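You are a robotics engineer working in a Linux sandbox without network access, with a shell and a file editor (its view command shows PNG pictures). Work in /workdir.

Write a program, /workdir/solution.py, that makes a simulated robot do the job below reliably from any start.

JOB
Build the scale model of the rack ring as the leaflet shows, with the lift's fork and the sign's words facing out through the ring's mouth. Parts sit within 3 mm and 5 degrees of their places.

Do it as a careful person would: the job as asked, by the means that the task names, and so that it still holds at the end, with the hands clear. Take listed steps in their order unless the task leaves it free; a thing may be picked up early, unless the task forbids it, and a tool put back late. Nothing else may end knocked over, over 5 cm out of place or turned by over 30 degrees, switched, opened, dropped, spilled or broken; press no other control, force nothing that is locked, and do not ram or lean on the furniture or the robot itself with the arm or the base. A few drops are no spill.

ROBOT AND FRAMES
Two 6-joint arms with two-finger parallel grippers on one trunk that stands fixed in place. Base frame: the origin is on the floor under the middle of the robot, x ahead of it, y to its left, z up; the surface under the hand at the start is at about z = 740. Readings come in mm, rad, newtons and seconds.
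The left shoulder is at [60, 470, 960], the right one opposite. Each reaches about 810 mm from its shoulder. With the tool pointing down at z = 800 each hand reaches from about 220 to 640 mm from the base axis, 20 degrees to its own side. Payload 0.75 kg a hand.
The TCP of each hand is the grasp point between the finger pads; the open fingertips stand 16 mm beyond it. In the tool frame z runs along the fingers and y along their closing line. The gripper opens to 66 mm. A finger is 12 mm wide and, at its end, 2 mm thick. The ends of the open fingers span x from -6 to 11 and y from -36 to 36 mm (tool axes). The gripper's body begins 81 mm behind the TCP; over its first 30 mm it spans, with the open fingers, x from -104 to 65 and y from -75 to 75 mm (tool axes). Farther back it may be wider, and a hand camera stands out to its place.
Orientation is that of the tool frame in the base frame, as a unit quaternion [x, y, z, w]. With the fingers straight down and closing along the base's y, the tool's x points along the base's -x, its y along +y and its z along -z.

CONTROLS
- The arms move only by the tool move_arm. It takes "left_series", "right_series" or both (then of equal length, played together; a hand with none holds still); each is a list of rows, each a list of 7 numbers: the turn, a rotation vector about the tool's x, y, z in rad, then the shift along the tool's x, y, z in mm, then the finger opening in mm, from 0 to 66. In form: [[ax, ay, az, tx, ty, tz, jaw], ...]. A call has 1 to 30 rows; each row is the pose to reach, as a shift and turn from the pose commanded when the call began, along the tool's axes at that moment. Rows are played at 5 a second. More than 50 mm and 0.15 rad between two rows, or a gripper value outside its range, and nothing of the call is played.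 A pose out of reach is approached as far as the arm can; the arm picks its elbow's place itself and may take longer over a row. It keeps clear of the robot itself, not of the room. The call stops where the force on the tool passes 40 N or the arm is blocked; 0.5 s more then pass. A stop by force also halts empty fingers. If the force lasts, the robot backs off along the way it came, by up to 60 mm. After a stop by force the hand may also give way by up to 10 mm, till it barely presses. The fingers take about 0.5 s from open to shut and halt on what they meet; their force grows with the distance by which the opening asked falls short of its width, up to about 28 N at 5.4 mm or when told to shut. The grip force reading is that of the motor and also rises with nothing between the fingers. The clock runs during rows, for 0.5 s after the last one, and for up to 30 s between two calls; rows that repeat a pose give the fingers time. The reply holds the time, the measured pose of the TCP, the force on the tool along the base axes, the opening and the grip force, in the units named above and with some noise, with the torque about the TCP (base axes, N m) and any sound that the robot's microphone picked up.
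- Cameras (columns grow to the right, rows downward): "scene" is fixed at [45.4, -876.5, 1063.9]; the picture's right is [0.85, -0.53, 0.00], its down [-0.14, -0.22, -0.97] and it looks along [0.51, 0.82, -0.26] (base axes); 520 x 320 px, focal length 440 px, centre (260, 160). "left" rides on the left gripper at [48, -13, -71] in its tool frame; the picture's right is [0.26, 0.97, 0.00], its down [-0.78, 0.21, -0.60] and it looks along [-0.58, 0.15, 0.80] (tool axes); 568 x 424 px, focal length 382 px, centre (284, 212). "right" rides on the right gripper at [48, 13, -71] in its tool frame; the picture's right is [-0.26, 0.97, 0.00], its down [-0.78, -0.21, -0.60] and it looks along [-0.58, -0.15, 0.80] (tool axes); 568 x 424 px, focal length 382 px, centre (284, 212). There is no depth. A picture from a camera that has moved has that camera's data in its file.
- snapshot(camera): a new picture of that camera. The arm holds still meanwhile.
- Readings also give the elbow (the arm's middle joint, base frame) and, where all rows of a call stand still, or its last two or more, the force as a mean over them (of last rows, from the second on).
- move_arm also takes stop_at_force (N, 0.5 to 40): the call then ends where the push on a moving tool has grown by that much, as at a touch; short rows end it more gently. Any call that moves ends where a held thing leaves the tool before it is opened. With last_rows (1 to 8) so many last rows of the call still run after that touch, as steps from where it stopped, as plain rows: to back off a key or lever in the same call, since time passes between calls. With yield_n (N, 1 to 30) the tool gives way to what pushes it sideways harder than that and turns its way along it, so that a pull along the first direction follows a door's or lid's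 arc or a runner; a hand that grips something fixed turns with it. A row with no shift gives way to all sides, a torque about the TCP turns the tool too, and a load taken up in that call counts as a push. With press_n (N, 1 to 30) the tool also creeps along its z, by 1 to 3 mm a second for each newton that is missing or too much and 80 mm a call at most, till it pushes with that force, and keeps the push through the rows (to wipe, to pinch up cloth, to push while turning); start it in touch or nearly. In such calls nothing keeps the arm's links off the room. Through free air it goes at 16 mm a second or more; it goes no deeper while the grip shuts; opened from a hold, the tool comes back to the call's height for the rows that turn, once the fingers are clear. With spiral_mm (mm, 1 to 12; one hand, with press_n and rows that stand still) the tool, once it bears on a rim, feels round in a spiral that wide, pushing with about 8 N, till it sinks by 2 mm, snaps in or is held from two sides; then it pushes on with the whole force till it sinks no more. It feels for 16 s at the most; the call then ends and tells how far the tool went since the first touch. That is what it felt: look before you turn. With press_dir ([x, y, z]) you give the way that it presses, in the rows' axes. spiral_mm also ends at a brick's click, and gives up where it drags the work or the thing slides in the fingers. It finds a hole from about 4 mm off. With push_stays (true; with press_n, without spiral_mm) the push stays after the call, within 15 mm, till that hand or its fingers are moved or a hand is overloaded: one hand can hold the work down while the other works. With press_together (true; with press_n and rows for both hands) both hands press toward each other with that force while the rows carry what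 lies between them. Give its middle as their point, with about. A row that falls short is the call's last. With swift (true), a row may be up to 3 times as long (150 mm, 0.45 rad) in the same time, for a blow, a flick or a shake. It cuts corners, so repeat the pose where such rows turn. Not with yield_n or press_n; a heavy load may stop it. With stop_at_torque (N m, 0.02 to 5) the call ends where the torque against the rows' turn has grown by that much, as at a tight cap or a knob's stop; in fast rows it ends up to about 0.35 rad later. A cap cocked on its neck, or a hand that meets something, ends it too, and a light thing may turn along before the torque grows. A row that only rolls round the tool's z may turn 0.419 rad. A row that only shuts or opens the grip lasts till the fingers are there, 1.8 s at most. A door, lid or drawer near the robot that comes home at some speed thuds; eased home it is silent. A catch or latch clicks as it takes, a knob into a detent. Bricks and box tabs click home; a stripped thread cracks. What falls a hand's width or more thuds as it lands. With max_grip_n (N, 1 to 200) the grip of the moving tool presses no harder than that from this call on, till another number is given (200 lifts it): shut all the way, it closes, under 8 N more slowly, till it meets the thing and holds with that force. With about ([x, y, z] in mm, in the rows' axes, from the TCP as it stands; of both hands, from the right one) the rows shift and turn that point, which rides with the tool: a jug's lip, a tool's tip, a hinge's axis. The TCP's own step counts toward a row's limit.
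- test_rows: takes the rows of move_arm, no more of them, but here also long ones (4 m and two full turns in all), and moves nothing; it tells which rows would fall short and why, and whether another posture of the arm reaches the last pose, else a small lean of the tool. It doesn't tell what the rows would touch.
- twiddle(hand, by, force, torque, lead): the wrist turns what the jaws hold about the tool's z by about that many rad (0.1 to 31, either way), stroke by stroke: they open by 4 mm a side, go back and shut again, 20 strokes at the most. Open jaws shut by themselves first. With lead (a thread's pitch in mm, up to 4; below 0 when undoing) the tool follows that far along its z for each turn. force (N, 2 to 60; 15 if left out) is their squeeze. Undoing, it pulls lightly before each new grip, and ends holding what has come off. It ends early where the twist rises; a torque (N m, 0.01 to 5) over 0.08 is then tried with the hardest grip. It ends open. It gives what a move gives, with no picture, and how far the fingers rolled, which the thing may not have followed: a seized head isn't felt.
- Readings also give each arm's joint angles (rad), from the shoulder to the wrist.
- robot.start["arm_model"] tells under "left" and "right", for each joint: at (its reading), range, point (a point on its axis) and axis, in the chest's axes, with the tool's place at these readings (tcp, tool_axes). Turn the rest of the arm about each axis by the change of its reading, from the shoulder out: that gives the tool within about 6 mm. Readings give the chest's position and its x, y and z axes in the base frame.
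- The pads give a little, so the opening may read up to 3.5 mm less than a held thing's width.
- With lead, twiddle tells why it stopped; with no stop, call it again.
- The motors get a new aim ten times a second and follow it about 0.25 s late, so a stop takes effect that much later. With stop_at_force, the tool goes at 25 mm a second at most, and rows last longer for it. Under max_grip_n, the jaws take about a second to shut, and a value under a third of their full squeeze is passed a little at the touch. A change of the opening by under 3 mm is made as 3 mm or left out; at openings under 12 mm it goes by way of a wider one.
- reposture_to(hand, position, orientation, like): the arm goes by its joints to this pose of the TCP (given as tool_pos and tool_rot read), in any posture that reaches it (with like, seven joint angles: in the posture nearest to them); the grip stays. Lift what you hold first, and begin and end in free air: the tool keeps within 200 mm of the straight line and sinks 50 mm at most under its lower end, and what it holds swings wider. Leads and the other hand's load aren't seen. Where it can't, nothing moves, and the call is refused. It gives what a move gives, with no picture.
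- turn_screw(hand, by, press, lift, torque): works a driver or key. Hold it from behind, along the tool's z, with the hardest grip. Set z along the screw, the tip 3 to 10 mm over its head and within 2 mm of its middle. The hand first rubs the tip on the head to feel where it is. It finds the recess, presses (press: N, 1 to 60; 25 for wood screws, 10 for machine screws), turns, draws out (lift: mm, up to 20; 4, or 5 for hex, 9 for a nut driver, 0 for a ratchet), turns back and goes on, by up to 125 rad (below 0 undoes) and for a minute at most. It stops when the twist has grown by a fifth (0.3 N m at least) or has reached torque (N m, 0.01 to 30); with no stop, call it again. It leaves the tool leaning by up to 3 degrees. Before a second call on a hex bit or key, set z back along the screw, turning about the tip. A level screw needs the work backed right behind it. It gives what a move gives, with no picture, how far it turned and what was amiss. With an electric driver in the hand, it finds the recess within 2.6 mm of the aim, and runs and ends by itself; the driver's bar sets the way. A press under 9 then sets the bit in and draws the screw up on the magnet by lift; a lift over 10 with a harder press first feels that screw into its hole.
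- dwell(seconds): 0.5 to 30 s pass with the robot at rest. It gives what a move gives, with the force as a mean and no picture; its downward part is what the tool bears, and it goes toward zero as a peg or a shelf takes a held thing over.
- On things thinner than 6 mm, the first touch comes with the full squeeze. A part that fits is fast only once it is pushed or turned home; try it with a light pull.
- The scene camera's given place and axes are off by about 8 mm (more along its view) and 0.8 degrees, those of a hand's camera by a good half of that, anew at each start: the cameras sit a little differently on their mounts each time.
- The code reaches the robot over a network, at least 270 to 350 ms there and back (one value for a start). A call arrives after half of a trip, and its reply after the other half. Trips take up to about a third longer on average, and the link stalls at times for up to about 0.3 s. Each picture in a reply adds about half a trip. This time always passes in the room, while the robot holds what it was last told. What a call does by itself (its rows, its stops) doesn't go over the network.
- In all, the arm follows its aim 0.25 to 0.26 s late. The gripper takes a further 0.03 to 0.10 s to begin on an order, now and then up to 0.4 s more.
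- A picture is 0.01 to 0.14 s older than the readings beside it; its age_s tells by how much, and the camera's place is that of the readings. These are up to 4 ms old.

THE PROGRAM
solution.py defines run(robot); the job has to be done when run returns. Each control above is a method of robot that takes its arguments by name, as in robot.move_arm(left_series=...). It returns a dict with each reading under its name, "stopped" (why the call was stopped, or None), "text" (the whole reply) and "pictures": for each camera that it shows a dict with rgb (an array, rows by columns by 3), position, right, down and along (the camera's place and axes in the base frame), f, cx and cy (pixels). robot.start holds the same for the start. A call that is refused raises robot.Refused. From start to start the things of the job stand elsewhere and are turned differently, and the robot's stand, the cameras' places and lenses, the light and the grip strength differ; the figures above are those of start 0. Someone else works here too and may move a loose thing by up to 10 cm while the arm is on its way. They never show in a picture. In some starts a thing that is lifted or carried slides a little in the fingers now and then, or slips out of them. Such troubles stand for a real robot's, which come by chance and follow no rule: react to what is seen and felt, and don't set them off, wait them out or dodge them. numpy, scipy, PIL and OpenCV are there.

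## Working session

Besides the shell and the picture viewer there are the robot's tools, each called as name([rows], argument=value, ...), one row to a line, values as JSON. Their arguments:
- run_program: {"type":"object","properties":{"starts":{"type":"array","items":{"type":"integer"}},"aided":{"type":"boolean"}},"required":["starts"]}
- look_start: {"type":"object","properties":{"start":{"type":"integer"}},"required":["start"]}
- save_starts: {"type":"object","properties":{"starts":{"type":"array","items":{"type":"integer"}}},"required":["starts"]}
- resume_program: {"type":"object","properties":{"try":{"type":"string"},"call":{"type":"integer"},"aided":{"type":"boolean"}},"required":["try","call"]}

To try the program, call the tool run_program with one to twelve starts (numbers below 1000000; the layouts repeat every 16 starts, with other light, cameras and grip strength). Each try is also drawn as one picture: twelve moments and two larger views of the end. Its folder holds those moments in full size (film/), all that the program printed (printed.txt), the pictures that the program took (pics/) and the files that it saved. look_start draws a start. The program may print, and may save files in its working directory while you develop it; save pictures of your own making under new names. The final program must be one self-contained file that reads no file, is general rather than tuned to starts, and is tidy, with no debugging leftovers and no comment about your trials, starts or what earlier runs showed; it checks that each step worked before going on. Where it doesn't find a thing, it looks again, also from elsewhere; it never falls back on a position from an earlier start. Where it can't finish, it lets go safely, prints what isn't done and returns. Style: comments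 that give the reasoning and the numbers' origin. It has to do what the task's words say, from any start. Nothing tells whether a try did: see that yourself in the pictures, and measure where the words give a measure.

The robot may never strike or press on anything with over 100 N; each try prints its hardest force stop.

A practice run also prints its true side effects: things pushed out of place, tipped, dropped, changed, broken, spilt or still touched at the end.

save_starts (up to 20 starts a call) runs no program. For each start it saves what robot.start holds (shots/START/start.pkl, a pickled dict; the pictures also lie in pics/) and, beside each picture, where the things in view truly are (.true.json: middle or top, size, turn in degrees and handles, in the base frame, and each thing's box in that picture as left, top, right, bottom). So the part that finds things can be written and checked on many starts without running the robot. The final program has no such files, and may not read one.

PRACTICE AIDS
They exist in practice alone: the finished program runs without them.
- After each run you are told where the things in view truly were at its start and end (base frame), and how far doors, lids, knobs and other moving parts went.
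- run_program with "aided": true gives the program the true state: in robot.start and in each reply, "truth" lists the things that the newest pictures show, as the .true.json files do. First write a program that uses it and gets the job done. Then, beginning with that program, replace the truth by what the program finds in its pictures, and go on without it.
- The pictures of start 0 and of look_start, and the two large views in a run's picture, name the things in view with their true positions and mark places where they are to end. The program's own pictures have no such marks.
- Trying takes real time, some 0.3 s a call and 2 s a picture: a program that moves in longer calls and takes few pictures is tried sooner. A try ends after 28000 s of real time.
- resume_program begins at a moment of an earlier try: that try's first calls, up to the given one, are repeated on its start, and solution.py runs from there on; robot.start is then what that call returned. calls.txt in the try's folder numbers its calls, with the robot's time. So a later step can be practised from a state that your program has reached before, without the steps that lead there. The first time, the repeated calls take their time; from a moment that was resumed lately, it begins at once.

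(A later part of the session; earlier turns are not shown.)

```bash
cd /workdir; cat src/f_find.py src/j_look.py
```

```text
class Chart:
    """The edges of several views, projected down onto level planes, for finding things that stand.

    A thing's level edges fall on one another at their own height only, so other edges fade."""

    def __init__(self, views, area, cell):
        self.origin, self.cell, self.shots = np.array(area[::2], float), cell, []
        self.size = np.array([fft.next_fast_len(int(n)) for n in (area[1::2] - self.origin) / cell])
        self.level, self.candidates = functools.cache(self.level), functools.cache(self.candidates)
        for view in views:
            picture, camera = view.picture, view.camera()
            v, u = np.nonzero((np.abs(picture.thin) > 0.15) & view.past_fingers())
            edges, uv = picture.thin[v, u], np.c_[u, v] - picture.c
            along = np.c_[-np.sin(np.angle(edges) / 2), np.cos(np.angle(edges) / 2)]
            rays = [np.c_[(uv + k * along) / picture.f, np.ones(len(uv))] @ camera[:3, :3].T for k in (0, 1)]
            steep = unit(rays[0])[:, 2] < -0.35
            self.shots.append((view, np.abs(edges[steep]), [r[steep, :2] / r[steep, 2:] for r in rays]))

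    def level(self, z):
        """The spectrum of the mean edges at this height."""
        total, cover, coarse = 0, 0.3, self.size // 5
        cells = self.origin + (np.indices(coarse).reshape(2, -1).T + 0.5) * self.cell * self.size / coarse
        for view, strength, slopes in self.shots:
            eye = view.camera()[:3, 3]
            a, b = ((eye[:2] + (z - eye[2]) * slope - self.origin) / self.cell for slope in slopes)
            inside = ((a > 0) & (a < self.size - 1)).all(1)
            total = total + soften(splat(a[inside], (b - a)[inside], strength[inside], self.size), 1.2)
            cover = cover + view.shows(at_height(cells, z), view.camera(), 20 * DEG)
        return fft.fft2(total / cv2.resize(np.float32(cover).reshape(coarse), self.size[::-1]))

    def candidates(self, shape, turns, floor, most):
        """The poses, standing at that height, in which a shape's chief level edges match best."""
        chief = (np.abs(shape.step[:, 2]) < 1e-6) & (shape.weight == 1)
        P, step = (shape.P[chief] - shape.centre * [1, 1, 0]), shape.step[chief]
        best, best_yaw = np.full(self.size, -1, np.float32), np.zeros(self.size)
        steps = int(0.8 * np.pi * norm(P[:, :2]).max() / self.cell / turns) + 2
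        for yaw in np.linspace(0, 2 * np.pi / turns, steps, endpoint=False):
            spectrum, R = 0, rot(Z * yaw)[:2, :2]
            for z in np.unique(P[:, 2].round()):
                at = P[:, 2].round() == z
                mask = splat(P[at, :2] @ R.T / self.cell, step[at, :2] @ R.T, 1.0, self.size)
                spectrum = spectrum + self.level(floor + z) * fft.fft2(mask).conj()
            score = fft.ifft2(spectrum).real
            best_yaw[score > best] = yaw
            best = np.maximum(best, score)
        peaks = np.argwhere(best == cv2.dilate(best, np.ones((7, 7))))
        peaks = peaks[np.argsort(-best[tuple(peaks.T)])[:most]]
        return [flat(*(self.origin + self.cell * at), floor, best_yaw[tuple(at)]) @ shift(shape.centre * [-1, -1, 0])
                for at in peaks]


def splat(points, steps, strength, size):
    """Short pieces of edge summed into cells (which wrap round), each by its length and twice its angle."""
    cells = np.zeros(size, np.complex64)
    values = strength * (steps[:, 0] + 1j * steps[:, 1]) ** 2 / np.maximum(norm(steps), 1e-9)
    np.add.at(cells, tuple((np.rint(points).astype(int) % size).T), values.astype(np.complex64))
    return cells


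# ======================================================================================
# Looking: what the pictures tell about the arms and the things
# ======================================================================================

# Spreads for Vars: three turns (degrees) and three shifts (mm).
UNCALIBRATED = (4, 4, 4, 15, 15, 15)  # a camera, by the task's figures
CALIBRATED = (0.2, 0.2, 0.2, 0.9, 0.9, 0.9)  # a tool, by the scatter that the calibration leaves
MOUNTED = (0.6, 0.6, 0.6, 6, 6, 8)  # a camera on its hand, by the task's figures
REMOTE = (0.35, 0.35, 0.35, 1.6, 1.6, 1.6)  # one tool against the other
SURVEYED = (0.3, 0.3, 0.7, 2.5, 2.5, 0.9)  # the board, against a calibrated tool
RELEASED = (2, 2, 2, 1.5, 1.5, 2.5)  # a part that may or may not sit in its place
# A load, in the tool's axes. The fingers leave it free to slide and to swing about y; as they close it may also twist.
HELD = (0.5, 6, 0.8, 3, 0.4, 3)
GRIPPED = (2, 6, 2, 3, 0.7, 3)
SLIPPED = (2, 18, 2, 6, 0.7, 6)
TWISTED = (12, 4, 8, 2, 2, 2)  # taken askew, it turns toward square
NEAR, WIDE = (5, 3, 2), (18, 11, 6, 3, 2)  # px that a fit reaches for edges, pass by pass
TABLE_AREA = (200, 850, -660, 660)  # all that the arms can reach


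def standing(thing):
    """The spreads for a thing on a level top; the smaller it is, the less sure is its yaw."""
    return 0.3, 0.3, 900 / thing.shape.radius, 5, 5, 0.9


def released(part):
    return np.maximum(part.slop, RELEASED)


class View:
    """A hand camera's picture, with how both arms stood when it was taken."""

    def __init__(self, arms, arm, picture):
        self.arm, self.picture = arm, picture
        self.reads, self.widths = {a: a.read for a in arms}, {a: a.width for a in arms}

    def tool(self, arm):
        return arm.tool(self.reads[arm])

    def camera(self):
        return self.tool(self.arm) @ self.arm.mount

    def hand(self, arm, chain):
        """The shapes of a hand that can show in the picture, its tool being placed by this chain."""
        fingers = [(shape, chain + [Var(shift(Y * sign * self.widths[arm] / 2))]) for sign, shape in FINGERS.items()]
        return fingers if arm is self.arm else fingers + [(PALMS[arm.side], chain)]

    def past_fingers(self):
        """The pixels that the camera's own fingers leave free."""
        free = np.ones(self.picture.size[::-1], np.uint8)
        for shape, chain in self.hand(self.arm, [Var(inv(self.arm.mount))]):
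            for solid in shape.solids[:2]:
                corners = self.picture.project(carry(product(chain), solid.corners))
                cv2.fillConvexPoly(free, cv2.convexHull(corners.astype(np.int32)), 0)
        return cv2.erode(free, np.ones((7, 7))) > 0

    def shows(self, P, cameras, steepness, distance=1000):
        """Which points such a picture shows from each camera pose, seen at least so steeply from above."""
        rays, uv = P - cameras[..., None, :3, 3], self.picture.project(carry(inv(cameras), P))
        u, v = np.moveaxis(uv.clip(0, self.picture.size - 1).astype(int), -1, 0)
        near = norm(rays) < np.minimum(distance, -rays[..., 2] / np.sin(steepness))
        return self.picture.inside(uv) & self.past_fingers()[v, u] & near


class Scene:
    """The bench as chains of Vars; doubts gives the spreads of the things that a fit may move.

    The worker's present pose is taken as exact, so that things are found where that arm will meet them."""

    def __init__(self, bench, doubts, worker=None):
        self.worker, self.tools, self.chains = worker, {}, {}
        self.holders = {arm.load: arm for arm in bench.arms if arm.load}
        for thing in bench.known():
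            doubt = doubts.get(thing)
            if thing in self.holders:
                hold = self.holders[thing].hold
                pivot = pose(hold[:3, :3], PINCH)
                self.chains[thing] = [Var(pivot, doubt), Var(inv(pivot) @ hold)]
            elif thing.base:
                self.chains[thing] = self.chains[thing.base] + [Var(thing.seat, doubt)]
                if thing in bench.filled.values():
                    self.chains[thing][-1].prior = inv(seat_of(thing.base.place)) @ seat_of(thing.place)
            else:
                self.chains[thing] = [Var(thing.T, doubt)]
                self.chains[thing][0].prior = flat(*thing.T[:2, 3], thing.floor, yaw_of(thing.T))

    def tool(self, view, arm):
        key = arm, view.reads[arm].tobytes()
        if key not in self.tools:
            exact = arm is self.worker and np.abs(view.reads[arm] - arm.read).max() < 0.002
            self.tools[key] = Var(view.tool(arm), None if exact else CALIBRATED if self.worker in (arm, None) else REMOTE)
        return self.tools[key]

    def chain(self, thing, view):
        return ([self.tool(view, self.holders[thing])] if thing in self.holders else []) + self.chains[thing]

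    def sights(self, views, things):
        """A Sight of each of the things in each view that shows any of it."""
        sights = []
        for view in views:
            camera = [self.tool(view, view.arm), Var(view.arm.mount)]
            hands = [(*part, 0.8) for arm in view.reads for part in view.hand(arm, [self.tool(view, arm)])]
            for thing in things:
                others = [(other.shape, self.chain(other, view), -0.3) for other in self.chains if other is not thing]
                sight = Sight(view.picture, camera, thing.shape, self.chain(thing, view), hands + others)
                sight.choose()
                sight.view, sight.thing = view, thing
                sights += [sight] * bool(sight.weight.sum() > 2)
        return sights

    def own_var(self, thing):
        return self.chains[thing][0 if thing in self.holders else -1]

    def keep(self):
        """Take the fitted poses as the true ones."""
        for thing, chain in self.chains.items():
            if thing in self.holders:
                self.holders[thing].hold = product(chain)
                thing.T = self.holders[thing].tool() @ product(chain)
            else:
                thing.move_to(product(chain))


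class Lookout(Bench):
    def look(self, arm):
        reply = self.robot.dwell(seconds=0.5)  # a resting arm still creeps a little, so both are read anew
        for either in self.arms:
            either.note(reply)
        return View(self.arms, arm, Picture(self.robot.snapshot(camera=arm.side)["pictures"][arm.side]))

    def look_from(self, arm, Q, cost=0):
        """A view from the cheapest of these postures, the way there counted in; in a list, which may be empty."""
        for q in Q[np.argsort(cost + np.abs(Q - arm.posture()).max(1))[:4]]:
            try:
                self.travel(arm, q, OPEN)
            except NoWay:
                continue
            return [self.look(arm)]
        return []

    def peek(self, arm, target, distance, steepness=(50, 90), earlier=()):
        """A view of a point, if possible from another side than these earlier ones."""
        Q = self.viewpoints(arm, np.asarray(target, float), distance, steepness)
        along = (forward(arm.side, Q) @ arm.mount)[:, :3, 2]
        return self.look_from(arm, Q, 4 * np.max([along @ view.camera()[:3, 2] for view in earlier], 0, initial=0))

    def measure(self, views, doubts, worker):
        """Refine the poses of these things. Returns those that the pictures speak against; then nothing is changed."""
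        fits = []
        for rank, reaches in [(None, NEAR), *itertools.product(range(3), (NEAR, WIDE))]:
            scene = Scene(self, doubts, worker)
            sights = scene.sights(views, doubts)
            for thing in doubts:
                if thing is not worker.load:
                    jog(scene.own_var(thing), [s for s in sights if s.thing is thing and s.view.arm is worker], rank)
            for view in (view for view in views if view.arm is not worker):
                for camera in aim_search([s for s in sights if s.view is view], 0.02, 0.006, most=1):
                    scene.tool(view, view.arm).T = camera @ inv(view.arm.mount)
            if worker.load in doubts and rank is not None:  # what stands still settles the cameras, which then tell the hold
                fit([s for s in sights if s.thing is not worker.load], reaches)
                jog(scene.own_var(worker.load), [s for s in sights if s.thing is worker.load], rank)
            fit(sights, reaches)
            due, share = np.reshape([support([s]) for s in sights], (-1, 2)).T
            own = {thing: due * [s.thing is thing for s in sights] for thing in doubts}
            shares = {thing: w @ share / (w.sum() + 1e-9) for thing, w in own.items() if w.sum() > 12 or len(doubts) == 1}
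            good = min(shares.values(), default=1) > 0.68 and all(share[due > 30] > 0.55)  # a true fit finds 65 to 90 %
            amiss = [thing for thing in shares if shares[thing] < 0.5]
            fits.append(((share - 0.5) @ (due / (due + 30)) - 0.01 * len(fits), good, amiss, scene))
            _, good, amiss, scene = max(fits, key=lambda result: result[0])
            if good and rank is not None:
                break
        if not amiss:
            scene.keep()
        return amiss

    # ---- Calibration: the readings are off by a constant angle in each joint, and the board shows by how much

    def find_board(self):
        for (x, y), arm in itertools.product(((450, 0), (350, 150), (350, -150), (550, 200), (550, -200)), self.arms):
            for view in self.peek(arm, (x, y, TABLE), (380, 460)):
                chart = Chart([view], TABLE_AREA, 5.0)
                for T, quarter in itertools.product(chart.candidates(self.board.shape, 1, TABLE, 2), (0, 2, 1, 3)):
                    self.board.T = T @ turn(Z * quarter * np.pi / 2)  # its square outline fits four ways
                    if self.take_bearing(view):
                        return
                self.board.T = None
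        raise Trouble("the board wasn't found")

    def take_bearing(self, view):
        """Find the camera's pose over the board from the picture alone, and calibrate with it."""
        best = None
        camera = Var(view.camera(), UNCALIBRATED)
        fingers = [(*part, 1.5) for part in view.hand(view.arm, [camera, Var(inv(view.arm.mount))])]
        sight = Sight(view.picture, [camera], self.board.shape, [Var(self.board.T)], fingers)
        for camera.T in aim_search([sight], 0.16, 0.1, blur=4.0):
            covariance = fit([sight], (14, 8, 4, 2))
            due, share = support([sight])
            if due > 100 and share > 0.6 and colour_match([sight], 0) > 0.6 and (best is None or share > best[0]):
                best = share, inv(self.board.T) @ camera.T, covariance
        if best:
            self.bearings.append((view, *best[1:]))
            self.fit_arms()
        return best is not None

    def fit_mount(self, arm, views):
        """The camera's place on the hand, from the fingers' edges."""
        camera = Var(arm.given_mount, MOUNTED)
        sights = [Sight(view.picture, [camera], shape, chain) for view in views for shape, chain in view.hand(arm, [])]
        moves = shift(grid(within(18, 1.2), within(15, 1.2), within(24, 2)))
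        camera.T = inv(moves[scan(sights[:4], moves, 4.0).argmax()]) @ camera.T
        covariance = fit(sights, (10, 6, 3, 2))
        arm.mount, self.mounts[arm] = camera.T, (camera.T, whitener(covariance, 0.1, 0.15))

    def fit_arms(self):
        """Least squares for the board's place and, per arm, its offsets, its tilt and its camera's mount."""
        views, cameras, covariances = zip(*self.bearings)
        weights = np.array([whitener(covariance, 0.03, 0.2) for covariance in covariances])
        reads, cameras = np.array([view.reads[view.arm] for view in views]), np.array(cameras)

        def residuals(x):
            self.board.T, parts = flat(*x[:2], TABLE, x[2]), []
            for arm, values in zip(self.arms, x[3:].reshape(2, -1)):
                mount, weight = self.mounts[arm]
                arm.offset, arm.tilt, arm.mount = values[:6], values[6:8], nudged(mount, values[8:])
                own = np.array([view.arm is arm for view in views])
                if own.any():
                    misses = gap(self.board.T @ cameras[own], arm.tool(reads[own]) @ arm.mount)
                    parts.append((weights[own] @ misses[..., None]).ravel())
                parts += [values[:8] / DEG / [1, 0.7, 0.7, 3, 2, 3, 0.4, 0.4], weight @ values[8:]]
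            return np.concatenate(parts)

        x = np.r_[self.board.T[:2, 3], yaw_of(self.board.T), *(np.r_[a.offset, a.tilt, np.zeros(6)] for a in self.arms)]
        for loss in ("linear", "soft_l1"):
            x = least_squares(residuals, x, x_scale="jac", loss=loss, f_scale=2, max_nfev=30).x
        residuals(x)

    def calibrate(self):
        """Seven bearings per arm, from postures as unlike as possible, bring the tools to within about 1 mm."""
        self.bearings, self.mounts = [], {}
        for arm in self.arms:
            self.fit_mount(arm, [View(self.arms, arm, arm.lens)])
            arm.rest()
        self.park(self.arms[1])
        self.find_board()
        for arm in self.arms:
            self.park(self.other(arm))
            tried = [arm.posture()]
            for _ in range(14):
                Q = self.viewpoints(arm, self.board.T[:3, 3], (240, 360), (35, 90))
                novelty = norm((Q[:, None] - tried) * [2, 2, 2, 1, 1.5, 0.5]).min(1)
                for view in self.look_from(arm, Q, -4 * novelty):
                    tried.append(arm.posture())
                    self.take_bearing(view)
                views = [view for view, *_ in self.bearings if view.arm is arm]
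                if len(views) == 7:
                    break
            if len(views) < 4:
                raise Trouble(f"the {arm.side} arm couldn't be calibrated")
            self.fit_mount(arm, views)
            self.fit_arms()
        return [view for view, *_ in self.bearings]

    # ---- Finding things

    def rate(self, thing, T, views, reaches=NEAR):
        """Fit a standing thing from a guess. Returns how well the pictures bear it out (0 to 1), and its pose."""
        thing.T = T
        scene = Scene(self, {thing: standing(thing)})
        sights = sorted(scene.sights(views, [thing]), key=lambda s: -s.weight.sum())[:6]
        thing.T = None
        if not sights:
            return 0.0, T
        fit(sights, reaches)
        due, share = support(sights)
        return share * due / (due + 5) * min(1.0, 0.1 + 1.5 * colour_match(sights)), product(scene.chains[thing])

    def search(self, things, views, area=TABLE_AREA):
        """Look for these things, standing anywhere in the area; those that aren't found are left without a pose."""
        chart = Chart(views, area, 1.5)
        for thing in things:
            thing.T = None
        for thing in things:
            rated = [(0.0, None)]
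            for T in chart.candidates(thing.outline, thing.turns, thing.floor, 14):
                middle = carry(T, thing.shape.centre)
                if all(other.shape.distance(carry(inv(other.T), middle)) > 6 for other in self.known()):
                    rated.append(self.rate(thing, T, views))
                if rated[-1][0] > 0.62:
                    break
            score, T = max(rated, key=lambda result: result[0])
            thing.T = T if score > 0.58 else None

    def find_leaflet(self):
        """It only has to be kept clear of. Its outline is searched for behind the board, facing the robot."""
        leaflet, middle, views = self.things["leaflet"], flat(800, 0, TABLE, -90 * DEG), []
        moves = changes(grid([0], [0], within(30, 2), within(300, 15), within(160, 6), [0]))
        behind = carry(inv(middle @ moves) @ self.board.T, self.board.shape.corners[:4])[..., 1].max(1) < -105
        moves = moves[behind]
        for arm in self.arms[::-1] * 3:
            views += self.peek(arm, (760, self.board.T[1, 3] + 0.15 * SHOULDER[arm.side][1], 800), (360, 480), (25, 55))
            sights = [Sight(view.picture, [Var(view.camera())], leaflet.shape, [Var(middle)]) for view in views]
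            score, leaflet.T = max((self.rate(leaflet, middle @ moves[k], views, (10, 6, 3))
                                    for k in np.argsort(-scan(sights, moves, 4.0, -300))[:12]), key=lambda result: result[0])
            if score > 0.65 and len(views) > 1:
                break

    def find_in_holder(self, views):
        """The mast and the sign stand in their holder."""
        for name, y in (("mast", 0), ("sign", HOLDER_SIGN_AT)):
            thing = self.things[name]
            if thing.T is None and self.things["holder"].T is not None:
                thing.floor = TABLE + HOLDER_PLATE
                score, T = self.rate(thing, self.things["holder"].T @ shift(0, y, HOLDER_PLATE), views)
                thing.T = T if score > 0.4 else None

    def read_sign(self):
        """Look which face has the words, and turn the sign's pose round if need be. True if it was right."""
        sign = self.things["sign"]
        for arm in [arm for arm in self.arms if not arm.load] * 3:
            Q = self.viewpoints(arm, carry(sign.T, sign.shape.centre), (140, 280), (15, 55))
            square_on = np.abs((forward(arm.side, Q) @ arm.mount)[:, :3, 2] @ sign.T[:3, 1])
            for view in self.look_from(arm, Q[square_on > 0.45], -3 * square_on[square_on > 0.45]):
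                if self.measure([view], {sign: RELEASED}, arm):
                    continue
                for sight in Scene(self, {}).sights([view], [sign]):
                    M, picture = sight.relative(), view.picture
                    eye = inv(M)[:3, 3]
                    P = grid(within(32, 1), [1.5 * np.sign(eye[1])], np.arange(11, 23, 2))
                    uv = picture.project(carry(M, P))
                    at = tuple(np.rint(uv[sight.unhidden(eye, P, np.flatnonzero(picture.inside(uv)))]).astype(int).T[::-1])
                    if len(at[0]) > len(P) / 2:
                        # Over the letters brightness changes by 0.07 to 0.2 of itself per pixel, on the back by under 0.02.
                        change = np.median(np.hypot(picture.gx, picture.gy)[at][:, 0]) - picture.grain
                        right = (change > 0.04 * np.percentile(picture.rgb[at].mean(1), 85)) == (eye[1] < 0)
                        if not right:
                            sign.move_to(sign.T @ turn(Z * np.pi))
                        return right
        raise Trouble("the sign couldn't be read")

    def survey(self):
        views = self.calibrate()
        self.find_leaflet()
        held = [self.things["mast"], self.things["sign"]]
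        for count in (5, 3, 3, 3):
            self.sweep(views, TABLE_AREA, count)
            self.search([thing for thing in self.things.values() if thing.T is None and thing not in held], views)
            self.find_in_holder(views)
            if len(self.known()) == len(self.things):
                break
        else:
            raise Trouble("not found: " + ", ".join(name for name, thing in self.things.items() if thing.T is None))
        self.unseen, self.bearings = [], []
        # The table's edges aren't known, but it is there between the things that stand on it.
        self.table_top = ConvexHull(np.vstack([carry(thing.T, thing.dots)[:, :2] for thing in self.known()])).equations

    def sweep(self, views, area, count):
        """Add so many views per free arm, each aimed to cover the most of what has been seen the least."""
        cells = grid(np.arange(*area[:2], 30), np.arange(*area[2:], 30), [TABLE + 20])
        for arm in self.arms[::-1]:
            near = norm(cells[:, :2] - SHOULDER[arm.side][:2]) < 760
            if arm.load or not near.any():
                continue
            self.park(self.other(arm))
            own = View(self.arms, arm, arm.lens)
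            own.widths[arm] = OPEN
            for _ in range(count):
                seen = sum(view.shows(cells, view.camera(), 35 * DEG, 500) * (1 if view.arm is arm else 0.7) for view in views)
                Q = self.viewpoints(arm, self.rng.choice(cells, 4000), (290, 400), (45, 90), most=300)
                gain = own.shows(cells, forward(arm.side, Q) @ arm.mount, 35 * DEG, 500) @ (near * 0.35 ** seen)
                views += self.look_from(arm, Q, -8 * gain / (gain.max(initial=0) + 1e-9))


def whitener(covariance, degrees, mm):
    """The matrix that turns a pose's error into standard deviations, with a floor under the covariance."""
    return np.linalg.cholesky(np.linalg.inv(covariance + np.diag(np.repeat([degrees * DEG, mm], 3) ** 2))).T
```

```bash
cd /workdir; cat src/g_world.py src/k_plan.py
```

```text
# ======================================================================================
# The things on the table, their places in the model, and how they may be held
# ======================================================================================

SPARE = 12.0  # the jaws open so much wider than what they take
BACK_OFF = 55.0  # how far back along its fingers a hand begins and ends a grasp
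ASKEW = 20.0  # the drawback of a grasp that isn't square to the gripped faces


class Thing:
    """Something on the table. turns is the number of yaws that look alike."""

    def __init__(self, name, shape, turns=1):
        self.name, self.shape, self.outline, self.turns = name, shape, shape, turns  # a search goes by the outline
        self.T = None  # where it is taken to be; None while that isn't known
        self.floor = TABLE  # the height of what it stands on
        self.place = "board" if name == "board" else None  # the name of its place in the model
        self.base = self.seat = None  # once it is built in: what carries it, and its pose on that
        dots = np.vstack([shape.corners, shape.P])
        self.dots = dots[np.unique(np.round(dots / 7), axis=0, return_index=True)[1]]

    def move_to(self, T):
        self.T, self.seat = T, inv(self.base.T) @ T if self.base else None

    def alike(self):
        return [turn(Z * 2 * np.pi * k / self.turns) for k in range(self.turns)]


class Part(Thing):
    """holds: (point, closing direction, width, drawback) in its own frame.

    entry: offsets from its seat, through which it is brought in; at the last one it is lined up.
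    tips: two points of the features that mate; sink: how far those slide together.
    gate: how far off (as in Arm.misses) they may meet; about half of what their fit allows.
    slop: how loosely it sits in its place, as the spreads of a Var."""

    def __init__(self, name, shape, turns, holds, entry, tips, sink, gate, slop=(0.5, 0.5, 1.5, 0.9, 0.9, 0.5)):
        super().__init__(name, shape, turns)
        self.entry, self.tips = np.array(entry, float), np.array(tips, float)
        self.sink, self.gate, self.slop = sink, np.array(gate), slop
        self.grasps, self.widths, self.drawbacks = map(np.array, zip(*grasps_of(shape, holds)))
        self.steady = name not in ("mast", "sign")  # these two barely stand by themselves

    def askew(self, grasp):
        return self.drawbacks[span(self.grasps, grasp).argmin()] >= ASKEW

    def ways_to_close(self, grasp, width):
        """The grasps to try in turn, till the fingers feel the width that goes with one."""
        return [(grasp, width)]


def grasps_of(shape, holds):
    """Tool poses in a part's frame in which the open hand is clear of it and both fingertips will meet it.

    They lean about the closing line. Some are also askew to the gripped faces, a last resort for reach."""
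    half, lean, skew = grid((0, 180), within(75, 7.5), within(21, 7)).T
    turns = spin(2, half * DEG) @ spin(1, lean * DEG) @ spin(0, skew * DEG)
    for point, closing, width, drawback in holds:
        R = np.c_[np.cross(closing, -Z), closing, -Z] @ turns
        balls, tips = hand_balls("left", width + SPARE), grid((-5, 5), (-0.5, 0.5), [3.85])
        rise = -3.85 - (R[:, 2] @ (tips * [1, width + SPARE, 1]).T).min(1)  # keeps the fingertips' lowest corner at its height
        pinch = pose(R, point + np.outer(rise, Z))
        way_in = pinch[:, None] @ shift(np.outer(np.linspace(0, -BACK_OFF, 5), Z) - PINCH)
        clear = (shape.distance(carry(way_in, balls[:, :3])) - balls[:, 3]).min((1, 2)) > 1.8
        meets = shape.distance(carry(pinch, tips * [0.8, 0.8 * width, 0.5])).reshape(-1, 2, 2).min(1).max(1) < 0
        for k in np.flatnonzero(clear & meets):
            yield way_in[k, 0], width, drawback + (lean[k] / 40) ** 2 + ASKEW * abs(skew[k]) / 7


class Section(Part):
    """A rack section. It is held across a bay, by the bin that juts out under the cap and by the rail behind that.

    The fingertips end 4 mm under this rail, since a tip at its height slips behind it and stays hooked."""

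    def __init__(self, name, colour, pin_bay=None):
        holds = [(carry(bay_frame(a), [0, PIN_RADIUS - 3.5, RACK_HEIGHT - 13]), bay_frame(a)[:3, 1], BAY_OUT - BAY_IN + 7,
                  abs(a) / 20) for a in BAYS]
        holes = at_height(arc(PEG_RADIUS, 100, 80, 1) - [0, RACK_RADIUS], 0)
        # Neighbours stand 2 mm apart, so a section comes down outside the ring and is moved in over its pegs.
        super().__init__(name, rack_shape(colour, pin_bay), 1, holds, [(0, 22, 40), (0, 22, 15), (0, 0, 13)],
                         holes, 7, (0.8, 0.8, 1, 0.7, 0.7))
        self.outline = rack_shape("grey", None)

    def ways_to_close(self, grasp, width):
        """A bay without that bin is held by its cap, with the higher fingertip 4 mm over the rail."""
        outward = unit((carry(grasp, PINCH) + [0, RACK_RADIUS, 0]) * [1, 1, 0])
        rise = max(9.5 - (width + SPARE / 2) * abs(grasp[2, 1]), 0)
        return [(grasp, width), (shift(3.5 * outward + rise * Z) @ grasp, width - 7)]


def make_things():
    def pair(x, y=0):
        return [(-x, y, 0), (x, y, 0)]

    things = [
        Thing("board", board_shape()),
        Thing("leaflet", leaflet_shape()),
        Thing("holder", holder_shape()),
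        Part("pedestal", pedestal_shape(), 4, [((0, 0, 17), rot(Z * a * DEG) @ X, 30, 0) for a in range(0, 180, 15)],
             [(0, 0, 35), (0, 0, 13)], pair(6), 7, (1, 1, 1.2, 0.5, 0.5)),
        Part("mast", mast_shape(), 4, [((0, 0, 70), axis, 12, 0) for axis in (X, Y)],
             [(0, 0, 45), (0, 0, SOCKET_DEPTH + 6)], pair(6), SOCKET_DEPTH, (0.8, 0.8, 1, 0.7, 0.7), (2.5, 2.5, 2, 0.8, 0.8, 0.5)),
        Part("fork", fork_shape(), 1, [((0, SLEEVE_AT, 10), X, 20, 0), ((0, SLEEVE_AT, 14), Y, 20, 2), ((0, -12, 5.5), X, 26, 6)],
             [(0, 0, 78), (0, 0, 56)], pair(6, SLEEVE_AT), 50, (1, 1, 1, 0.7, 0.7), (2.5, 2.5, 2, 2.5, 2.5, 1.5)),
        Part("bin", bin_shape(), 2, [((0, 0, 12), X, 19, 0), ((0, 0, 12), Y, 29, 1)],
             [(0, 0, 35), (0, 0, 11)], pair(8), 1.3, (1.2, 1.2, 1, 0.6, 0.6), (2, 2, 2, 1.5, 1.5, 1)),
        Section("red-footed rack section", "red", 20),
        Section("green-footed rack section", "green", -20),
        *(Section(f"plain rack section {k}", "grey") for k in (1, 2, 3)),
        Part("tie beam", beam_shape(), 2, [((x, 0, 6), Y, 22, abs(x) / 50) for x in (0, -25, 25, -50, 50)],
             [(0, 0, 40), (0, 0, 18)], pair(67.55), 11, (1, 0.7, 0.35, 0.4, 0.4)),
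        Part("sign", sign_shape(), 1, [((x, 0, 21), Y, 3, abs(x) / 25) for x in (0, -25, 25)],
             [(0, 0, 35), (0, 0, SLOT_DEPTH + 6)], pair(40), SLOT_DEPTH, (1, 1, 0.35, 0.5, 0.3))]
    return {thing.name: thing for thing in things}


# The places in the leaflet's order, each with the places of what it rests on.
STEPS = {"pedestal": ["board"], "mast": ["pedestal"], "fork": ["mast"], "bin": ["fork"],
         "right": ["board"], "back": ["board"], "left": ["board"], "red": ["board"], "green": ["board"],
         "tie beam": ["red", "green"], "sign": ["tie beam"]}


def seat_of(place):
    """The pose on the board that belongs to a place."""
    mast = DECK + 26 - SOCKET_DEPTH
    across = PIN_RADIUS * np.sin(-50 * DEG)  # the top pins stand 50 degrees round from the board's x
    if place in FIELDS:
        return flat(0, 0, DECK, (FIELDS[place] - 90) * DEG) @ shift(0, RACK_RADIUS, 0)
    return shift({"board": (0, 0, 0), "pedestal": (0, 0, DECK), "mast": (0, 0, mast),
                  "fork": (0, -SLEEVE_AT, mast + COLLAR_TOP),
                  "bin": (0, TRAY_AT - SLEEVE_AT, mast + COLLAR_TOP + TRAY_FLOOR),
                  "tie beam": (0, across, DECK + RACK_HEIGHT),
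                  "sign": (0, across, DECK + RACK_HEIGHT + 9 - SLOT_DEPTH)}[place])


def stand_shape():
    """The robot's own slab and the columns under its shoulders."""
    s = Shape(1e3)
    s.prism(rect(-500, 172, -620, 620), 770, 835)
    for at in SHOULDER.values():
        s.prism(circle(75, 8) + at[:2], 835, 920)
    return s.done()


STAND = stand_shape()
FAR = 60.0  # gaps wider than this are all alike


def arm_balls(side, Q, jaw):
    """Centres and radii of the balls that stand for an arm and its hand, in each of the postures."""
    _, points, T = links(side, Q)
    hand = hand_balls(side, jaw)
    shoulder, elbow, wrist = (points[:, k, None] for k in (1, 2, 3))
    u = np.linspace(0, 1, 7)[:-1, None]
    limbs = np.concatenate([elbow + u * (wrist - elbow), elbow + u[1:4] * (shoulder - elbow)], 1)
    return np.concatenate([carry(T, hand[:, :3]), limbs], 1), np.r_[hand[:, 3], [42] * 9], T


def gaps_to(shape, T, centres, radii):
    """Per posture, the least gap between its balls and a shape that stands at T."""
    local = carry(inv(T), centres)
    low, high = shape.corners.min(0), shape.corners.max(0)
    near = np.maximum(low - local, local - high).max(-1) - radii < FAR
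    gaps = np.full(near.shape, FAR)
    if near.any():
        gaps[near] = shape.distance(local[near]) - np.broadcast_to(radii, near.shape)[near]
    return np.minimum(gaps.min(-1), FAR)


def clearance(side, Q, jaw, things, load=None, other=None, table=True):
    """Per posture, the least gap (mm) to the table, the stand, the things and the other arm's balls.

    load is a held thing's points in the tool's frame."""
    centres, radii, T = arm_balls(side, np.atleast_2d(Q), jaw)
    if load is not None:
        centres, radii = np.concatenate([centres, carry(T, load)], 1), np.r_[radii, np.zeros(len(load))]
    gaps = np.full(len(centres), FAR)
    if table:
        gaps = np.minimum((centres[..., 2] - radii).min(1) - TABLE, gaps_to(STAND, np.eye(4), centres, radii + 10))
    for thing in things:
        gaps = np.minimum(gaps, gaps_to(thing.shape, thing.T, centres, radii))
    if other is not None:
        for size in np.unique(other[1]):
            apart = cKDTree(other[0][other[1] == size]).query(centres, distance_upper_bound=size + 42 + FAR)[0]
            gaps = np.minimum(gaps, (apart - radii).min(1) - size)
    return gaps


# ======================================================================================
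# Choosing an arm and a grasp, and a spot to change them where no grasp serves from start to finish
# ======================================================================================

LIFT = 45.0
DETOUR = 5.0  # setting a part down and taking it anew costs as much as so much awkwardness
Move = collections.namedtuple("Move", "cost part arm grasp width spot alike", defaults=[None] * 6)


def cheapest(moves):
    return min(moves, key=lambda move: move.cost, default=Move(np.inf))


def way_down(part, T, seated):
    """The poses that a part passes through on its way down to T, or up from it."""
    offsets = np.vstack([part.entry if seated else Z * LIFT, np.zeros(3)])
    return T[..., None, :, :] @ shift(offsets)


def hand_postures(arm, way, grasps):
    """Postures by stage and grasp: along a part's way down, and with the empty hand backing off from it."""
    tools = way[..., None, :, :] @ grasps
    backed = tools[..., -1:, :, :, :] @ shift(np.outer([0.3, 0.6, 1], -BACK_OFF * Z))[:, None]
    return inverse(arm.side, np.concatenate([tools, backed], -4))


def stretch(Q, fine=False):
    """Per grasp, the awkwardness of coming near the joints' limits, and of working with a straight elbow.

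    Commands reach the motors in steps of about 1 mm, which jolt a straight arm's joints the most."""
    free, jolt = slack(Q).min(-2), 0.58 / np.sin((Q[..., -4, :, 2] - 0.2) / 2)
    limits = ((0.25 - free).clip(0) / 0.2) ** 2 + 300 * (0.02 - free).clip(0)
    return np.where(free > -0.02, limits + (0.8 if fine else 0.25) * (jolt ** 2 - 1).clip(0), np.inf)


def swing(A, B, grasps):
    """Per arm and grasp, the awkwardness of carrying a part from A to B: a wrist that goes the long way round may tip it."""
    turns = np.array([np.abs(inverse(side, A @ grasps) - inverse(side, B @ grasps)).max(-1) for side in SHOULDER])
    return np.nan_to_num(turns) ** 3 / 25


class Planner(Lookout):
    def awkwardness(self, part, T, seated, grasps, widths, wanted=None):
        """Per arm and grasp, the cost of holding a part at T; infinite where it can't be done."""
        on_board = seated or T[2, 3] > TABLE + DECK - 3
        near = [thing for thing in self.obstacles(part) if not (on_board and thing is self.board)]
        way, costs = way_down(part, T, seated), []
        if seated and any(gaps_to(thing.shape, thing.T, carry(way, part.dots), 0).min() < 3 for thing in near if not thing.base):
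            return np.full((2, len(grasps)), np.inf)
        for k, arm in enumerate(self.arms):
            Q = hand_postures(arm, way, grasps)
            cost = stretch(Q, seated) + (0 if wanted is None else np.where(np.isfinite(wanted[k]), 0, np.inf))
            for width in np.unique(widths):
                some = np.flatnonzero(np.isfinite(cost) & (widths == width))
                if len(some):
                    postures = Q[:, some].reshape(-1, 6)
                    room, low = (clearance(arm.side, postures, width + SPARE, things, table=table).reshape(len(Q), -1).min(0)
                                 for things, table in ((near, False), ([self.board], True)))
                    cost[some] += np.where((room > 2.5) & (low > 0.8), ((12 - room).clip(0) / 6) ** 2, np.inf)
            costs.append(cost)
        return np.array(costs)

    def spots(self, part):
        """Free places to stand a part on: the table, or the board between its pegs."""
        rows = grid(np.arange(*TABLE_AREA[:2], 20), np.arange(*TABLE_AREA[2:], 20), np.arange(0, 360 / part.turns, 15) * DEG)
        rows = rows[self.rng.random(len(rows)) < np.where(norm(rows[:, :2] - self.board.T[:2, 3]) < 150, 1, 0.12)]
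        T = pose(spin(2, rows[:, 2]), at_height(rows[:, :2], TABLE))
        foot = part.dots[part.dots[:, 2] < 5][::2]
        on_board = np.abs(carry(inv(self.board.T) @ T, 0.6 * foot)[..., :2]).max((1, 2)) < 135
        on_table = (carry(T, foot)[..., :2] @ self.table_top[:, :2].T + self.table_top[:, 2]).max((1, 2)) < 0
        on_table &= gaps_to(self.board.shape, self.board.T, carry(T, foot), 0) > 15
        studs = carry(self.board.T, at_height(np.vstack([PEGS, square(8)]), 1.5))
        on_board &= part.shape.distance(carry(inv(T), studs)).min(1) > 9
        T[on_board, 2, 3] += DECK
        T = T[on_board | on_table]
        for thing in self.obstacles(part, self.board):
            T = T[gaps_to(thing.shape, thing.T, carry(T, part.dots[::2]), 0) > 12]
        return T

    def plan(self, part):
        """The next move toward the part's place: its cost, the arm, the grasp and its width, and where it leads.

        That is a spot or, in the part's own frame, the one of its alike turns that is to lie on its seat."""
        move = self.plan_among(part, part.drawbacks < ASKEW)
        return move if move.cost < ASKEW else self.plan_among(part, part.drawbacks < np.inf)

    def choices(self, part, allowed):
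        """Grasps, their widths and drawbacks, and per arm the cost of beginning with each. A present hold comes first."""
        grasps, widths, drawbacks = part.grasps[allowed], part.widths[allowed], part.drawbacks[allowed]
        holder = self.holder_of(part)
        if not holder:
            return grasps, widths, drawbacks, drawbacks + self.awkwardness(part, part.T, bool(part.base), grasps, widths)
        first = np.full((2, len(grasps) + 1), np.inf)
        first[self.arms.index(holder), 0] = 0
        return np.r_[[inv(holder.hold)], grasps], np.r_[holder.span, widths], np.r_[ASKEW * holder.shaky, drawbacks], first

    def plan_among(self, part, allowed):
        grasps, widths, drawbacks, first = self.choices(part, allowed)
        turns = part.alike()
        seats = self.board.T @ seat_of(part.place) @ inv(np.array(turns))
        ends = np.array([self.awkwardness(part, seat, True, grasps, widths) for seat in seats])
        ends[..., drawbacks >= ASKEW] += ASKEW  # such a hold may yet twist, so it is better changed before fine work
        direct = first + ends + [swing(part.T, seat, grasps) for seat in seats]
        way, k, g = np.unravel_index(direct.argmin(), direct.shape)
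        best = Move(direct.min(), part, self.arms[k], grasps[g], widths[g], None, turns[way])
        toll = DETOUR * (1 if part.steady else 6)
        if best.cost > toll + 1:
            ends += drawbacks + toll
            ends[..., :bool(self.holder_of(part))] = np.inf
            best = cheapest([best, *self.detours(part, self.spots(part), grasps, widths, first, ends, seats)])
        return best

    def detours(self, part, spots, grasps, widths, first, ends, seats):
        """Moves to the spots where one of the first grasps can hand over to one that serves for one of the seats."""
        hope, last = np.zeros(len(spots)), ends.min(0)
        for costs in (first, last):
            least = np.full(len(spots), np.inf)
            for k, (arm, cost) in enumerate(zip(self.arms, costs)):
                for g in np.argsort(cost)[:min(24, np.isfinite(cost).sum())]:
                    Q = hand_postures(arm, way_down(part, spots, False), grasps[g:g + 1])
                    carrying = swing(part.T, spots, grasps[g])[k] if costs is first else 0
                    least = np.minimum(least, cost[g] + stretch(Q)[:, 0] + carrying)
            spots, hope = spots[np.isfinite(least)], (hope + least)[np.isfinite(least)]
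        best = np.inf
        for s in np.argsort(hope + self.rng.uniform(0, 1, len(hope)))[:150]:
            if hope[s] < best - 0.5:
                here = self.awkwardness(part, spots[s], False, grasps, widths, np.minimum(first, last))
                there = first + here + swing(part.T, spots[s], grasps)
                k, g = np.unravel_index(there.argmin(), there.shape)
                cost = there.min() + (here + ends + [swing(spots[s], seat, grasps) for seat in seats]).min()
                best = min(best, cost)
                yield Move(cost, part, self.arms[k], grasps[g], widths[g], spots[s])

    def aside(self, part, spots):
        """The move that stands a part on one of these spots, where it can be taken again."""
        grasps, widths, drawbacks, first = self.choices(part, part.drawbacks < ASKEW)
        return cheapest(self.detours(part, spots, grasps, widths, first, np.tile(drawbacks, (1, 2, 1)), [part.T]))

    def clearing(self, part):
        """Where a loose part is in this one's way, the move that stands it elsewhere on the table."""
        loose = [thing for thing in self.obstacles(part) if isinstance(thing, Part) and not thing.base and thing.steady]
        for other in loose:
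            T, other.T = other.T, None
            move = self.plan(part)
            other.T = T
            if np.isfinite(move.cost):
                poses = np.array([part.T, self.board.T @ seat_of(part.place) if move.spot is None else move.spot])
                taken = np.vstack([carry(poses, part.dots).reshape(-1, 3), carry(poses[0] @ move.grasp, np.outer(range(-400, 0, 20), Z))])
                spots = self.spots(other)
                yield self.aside(other, spots[(spots[:, 2, 3] == TABLE) & (cKDTree(taken[:, :2]).query(spots[:, :2, 3])[0] > 170)])
```

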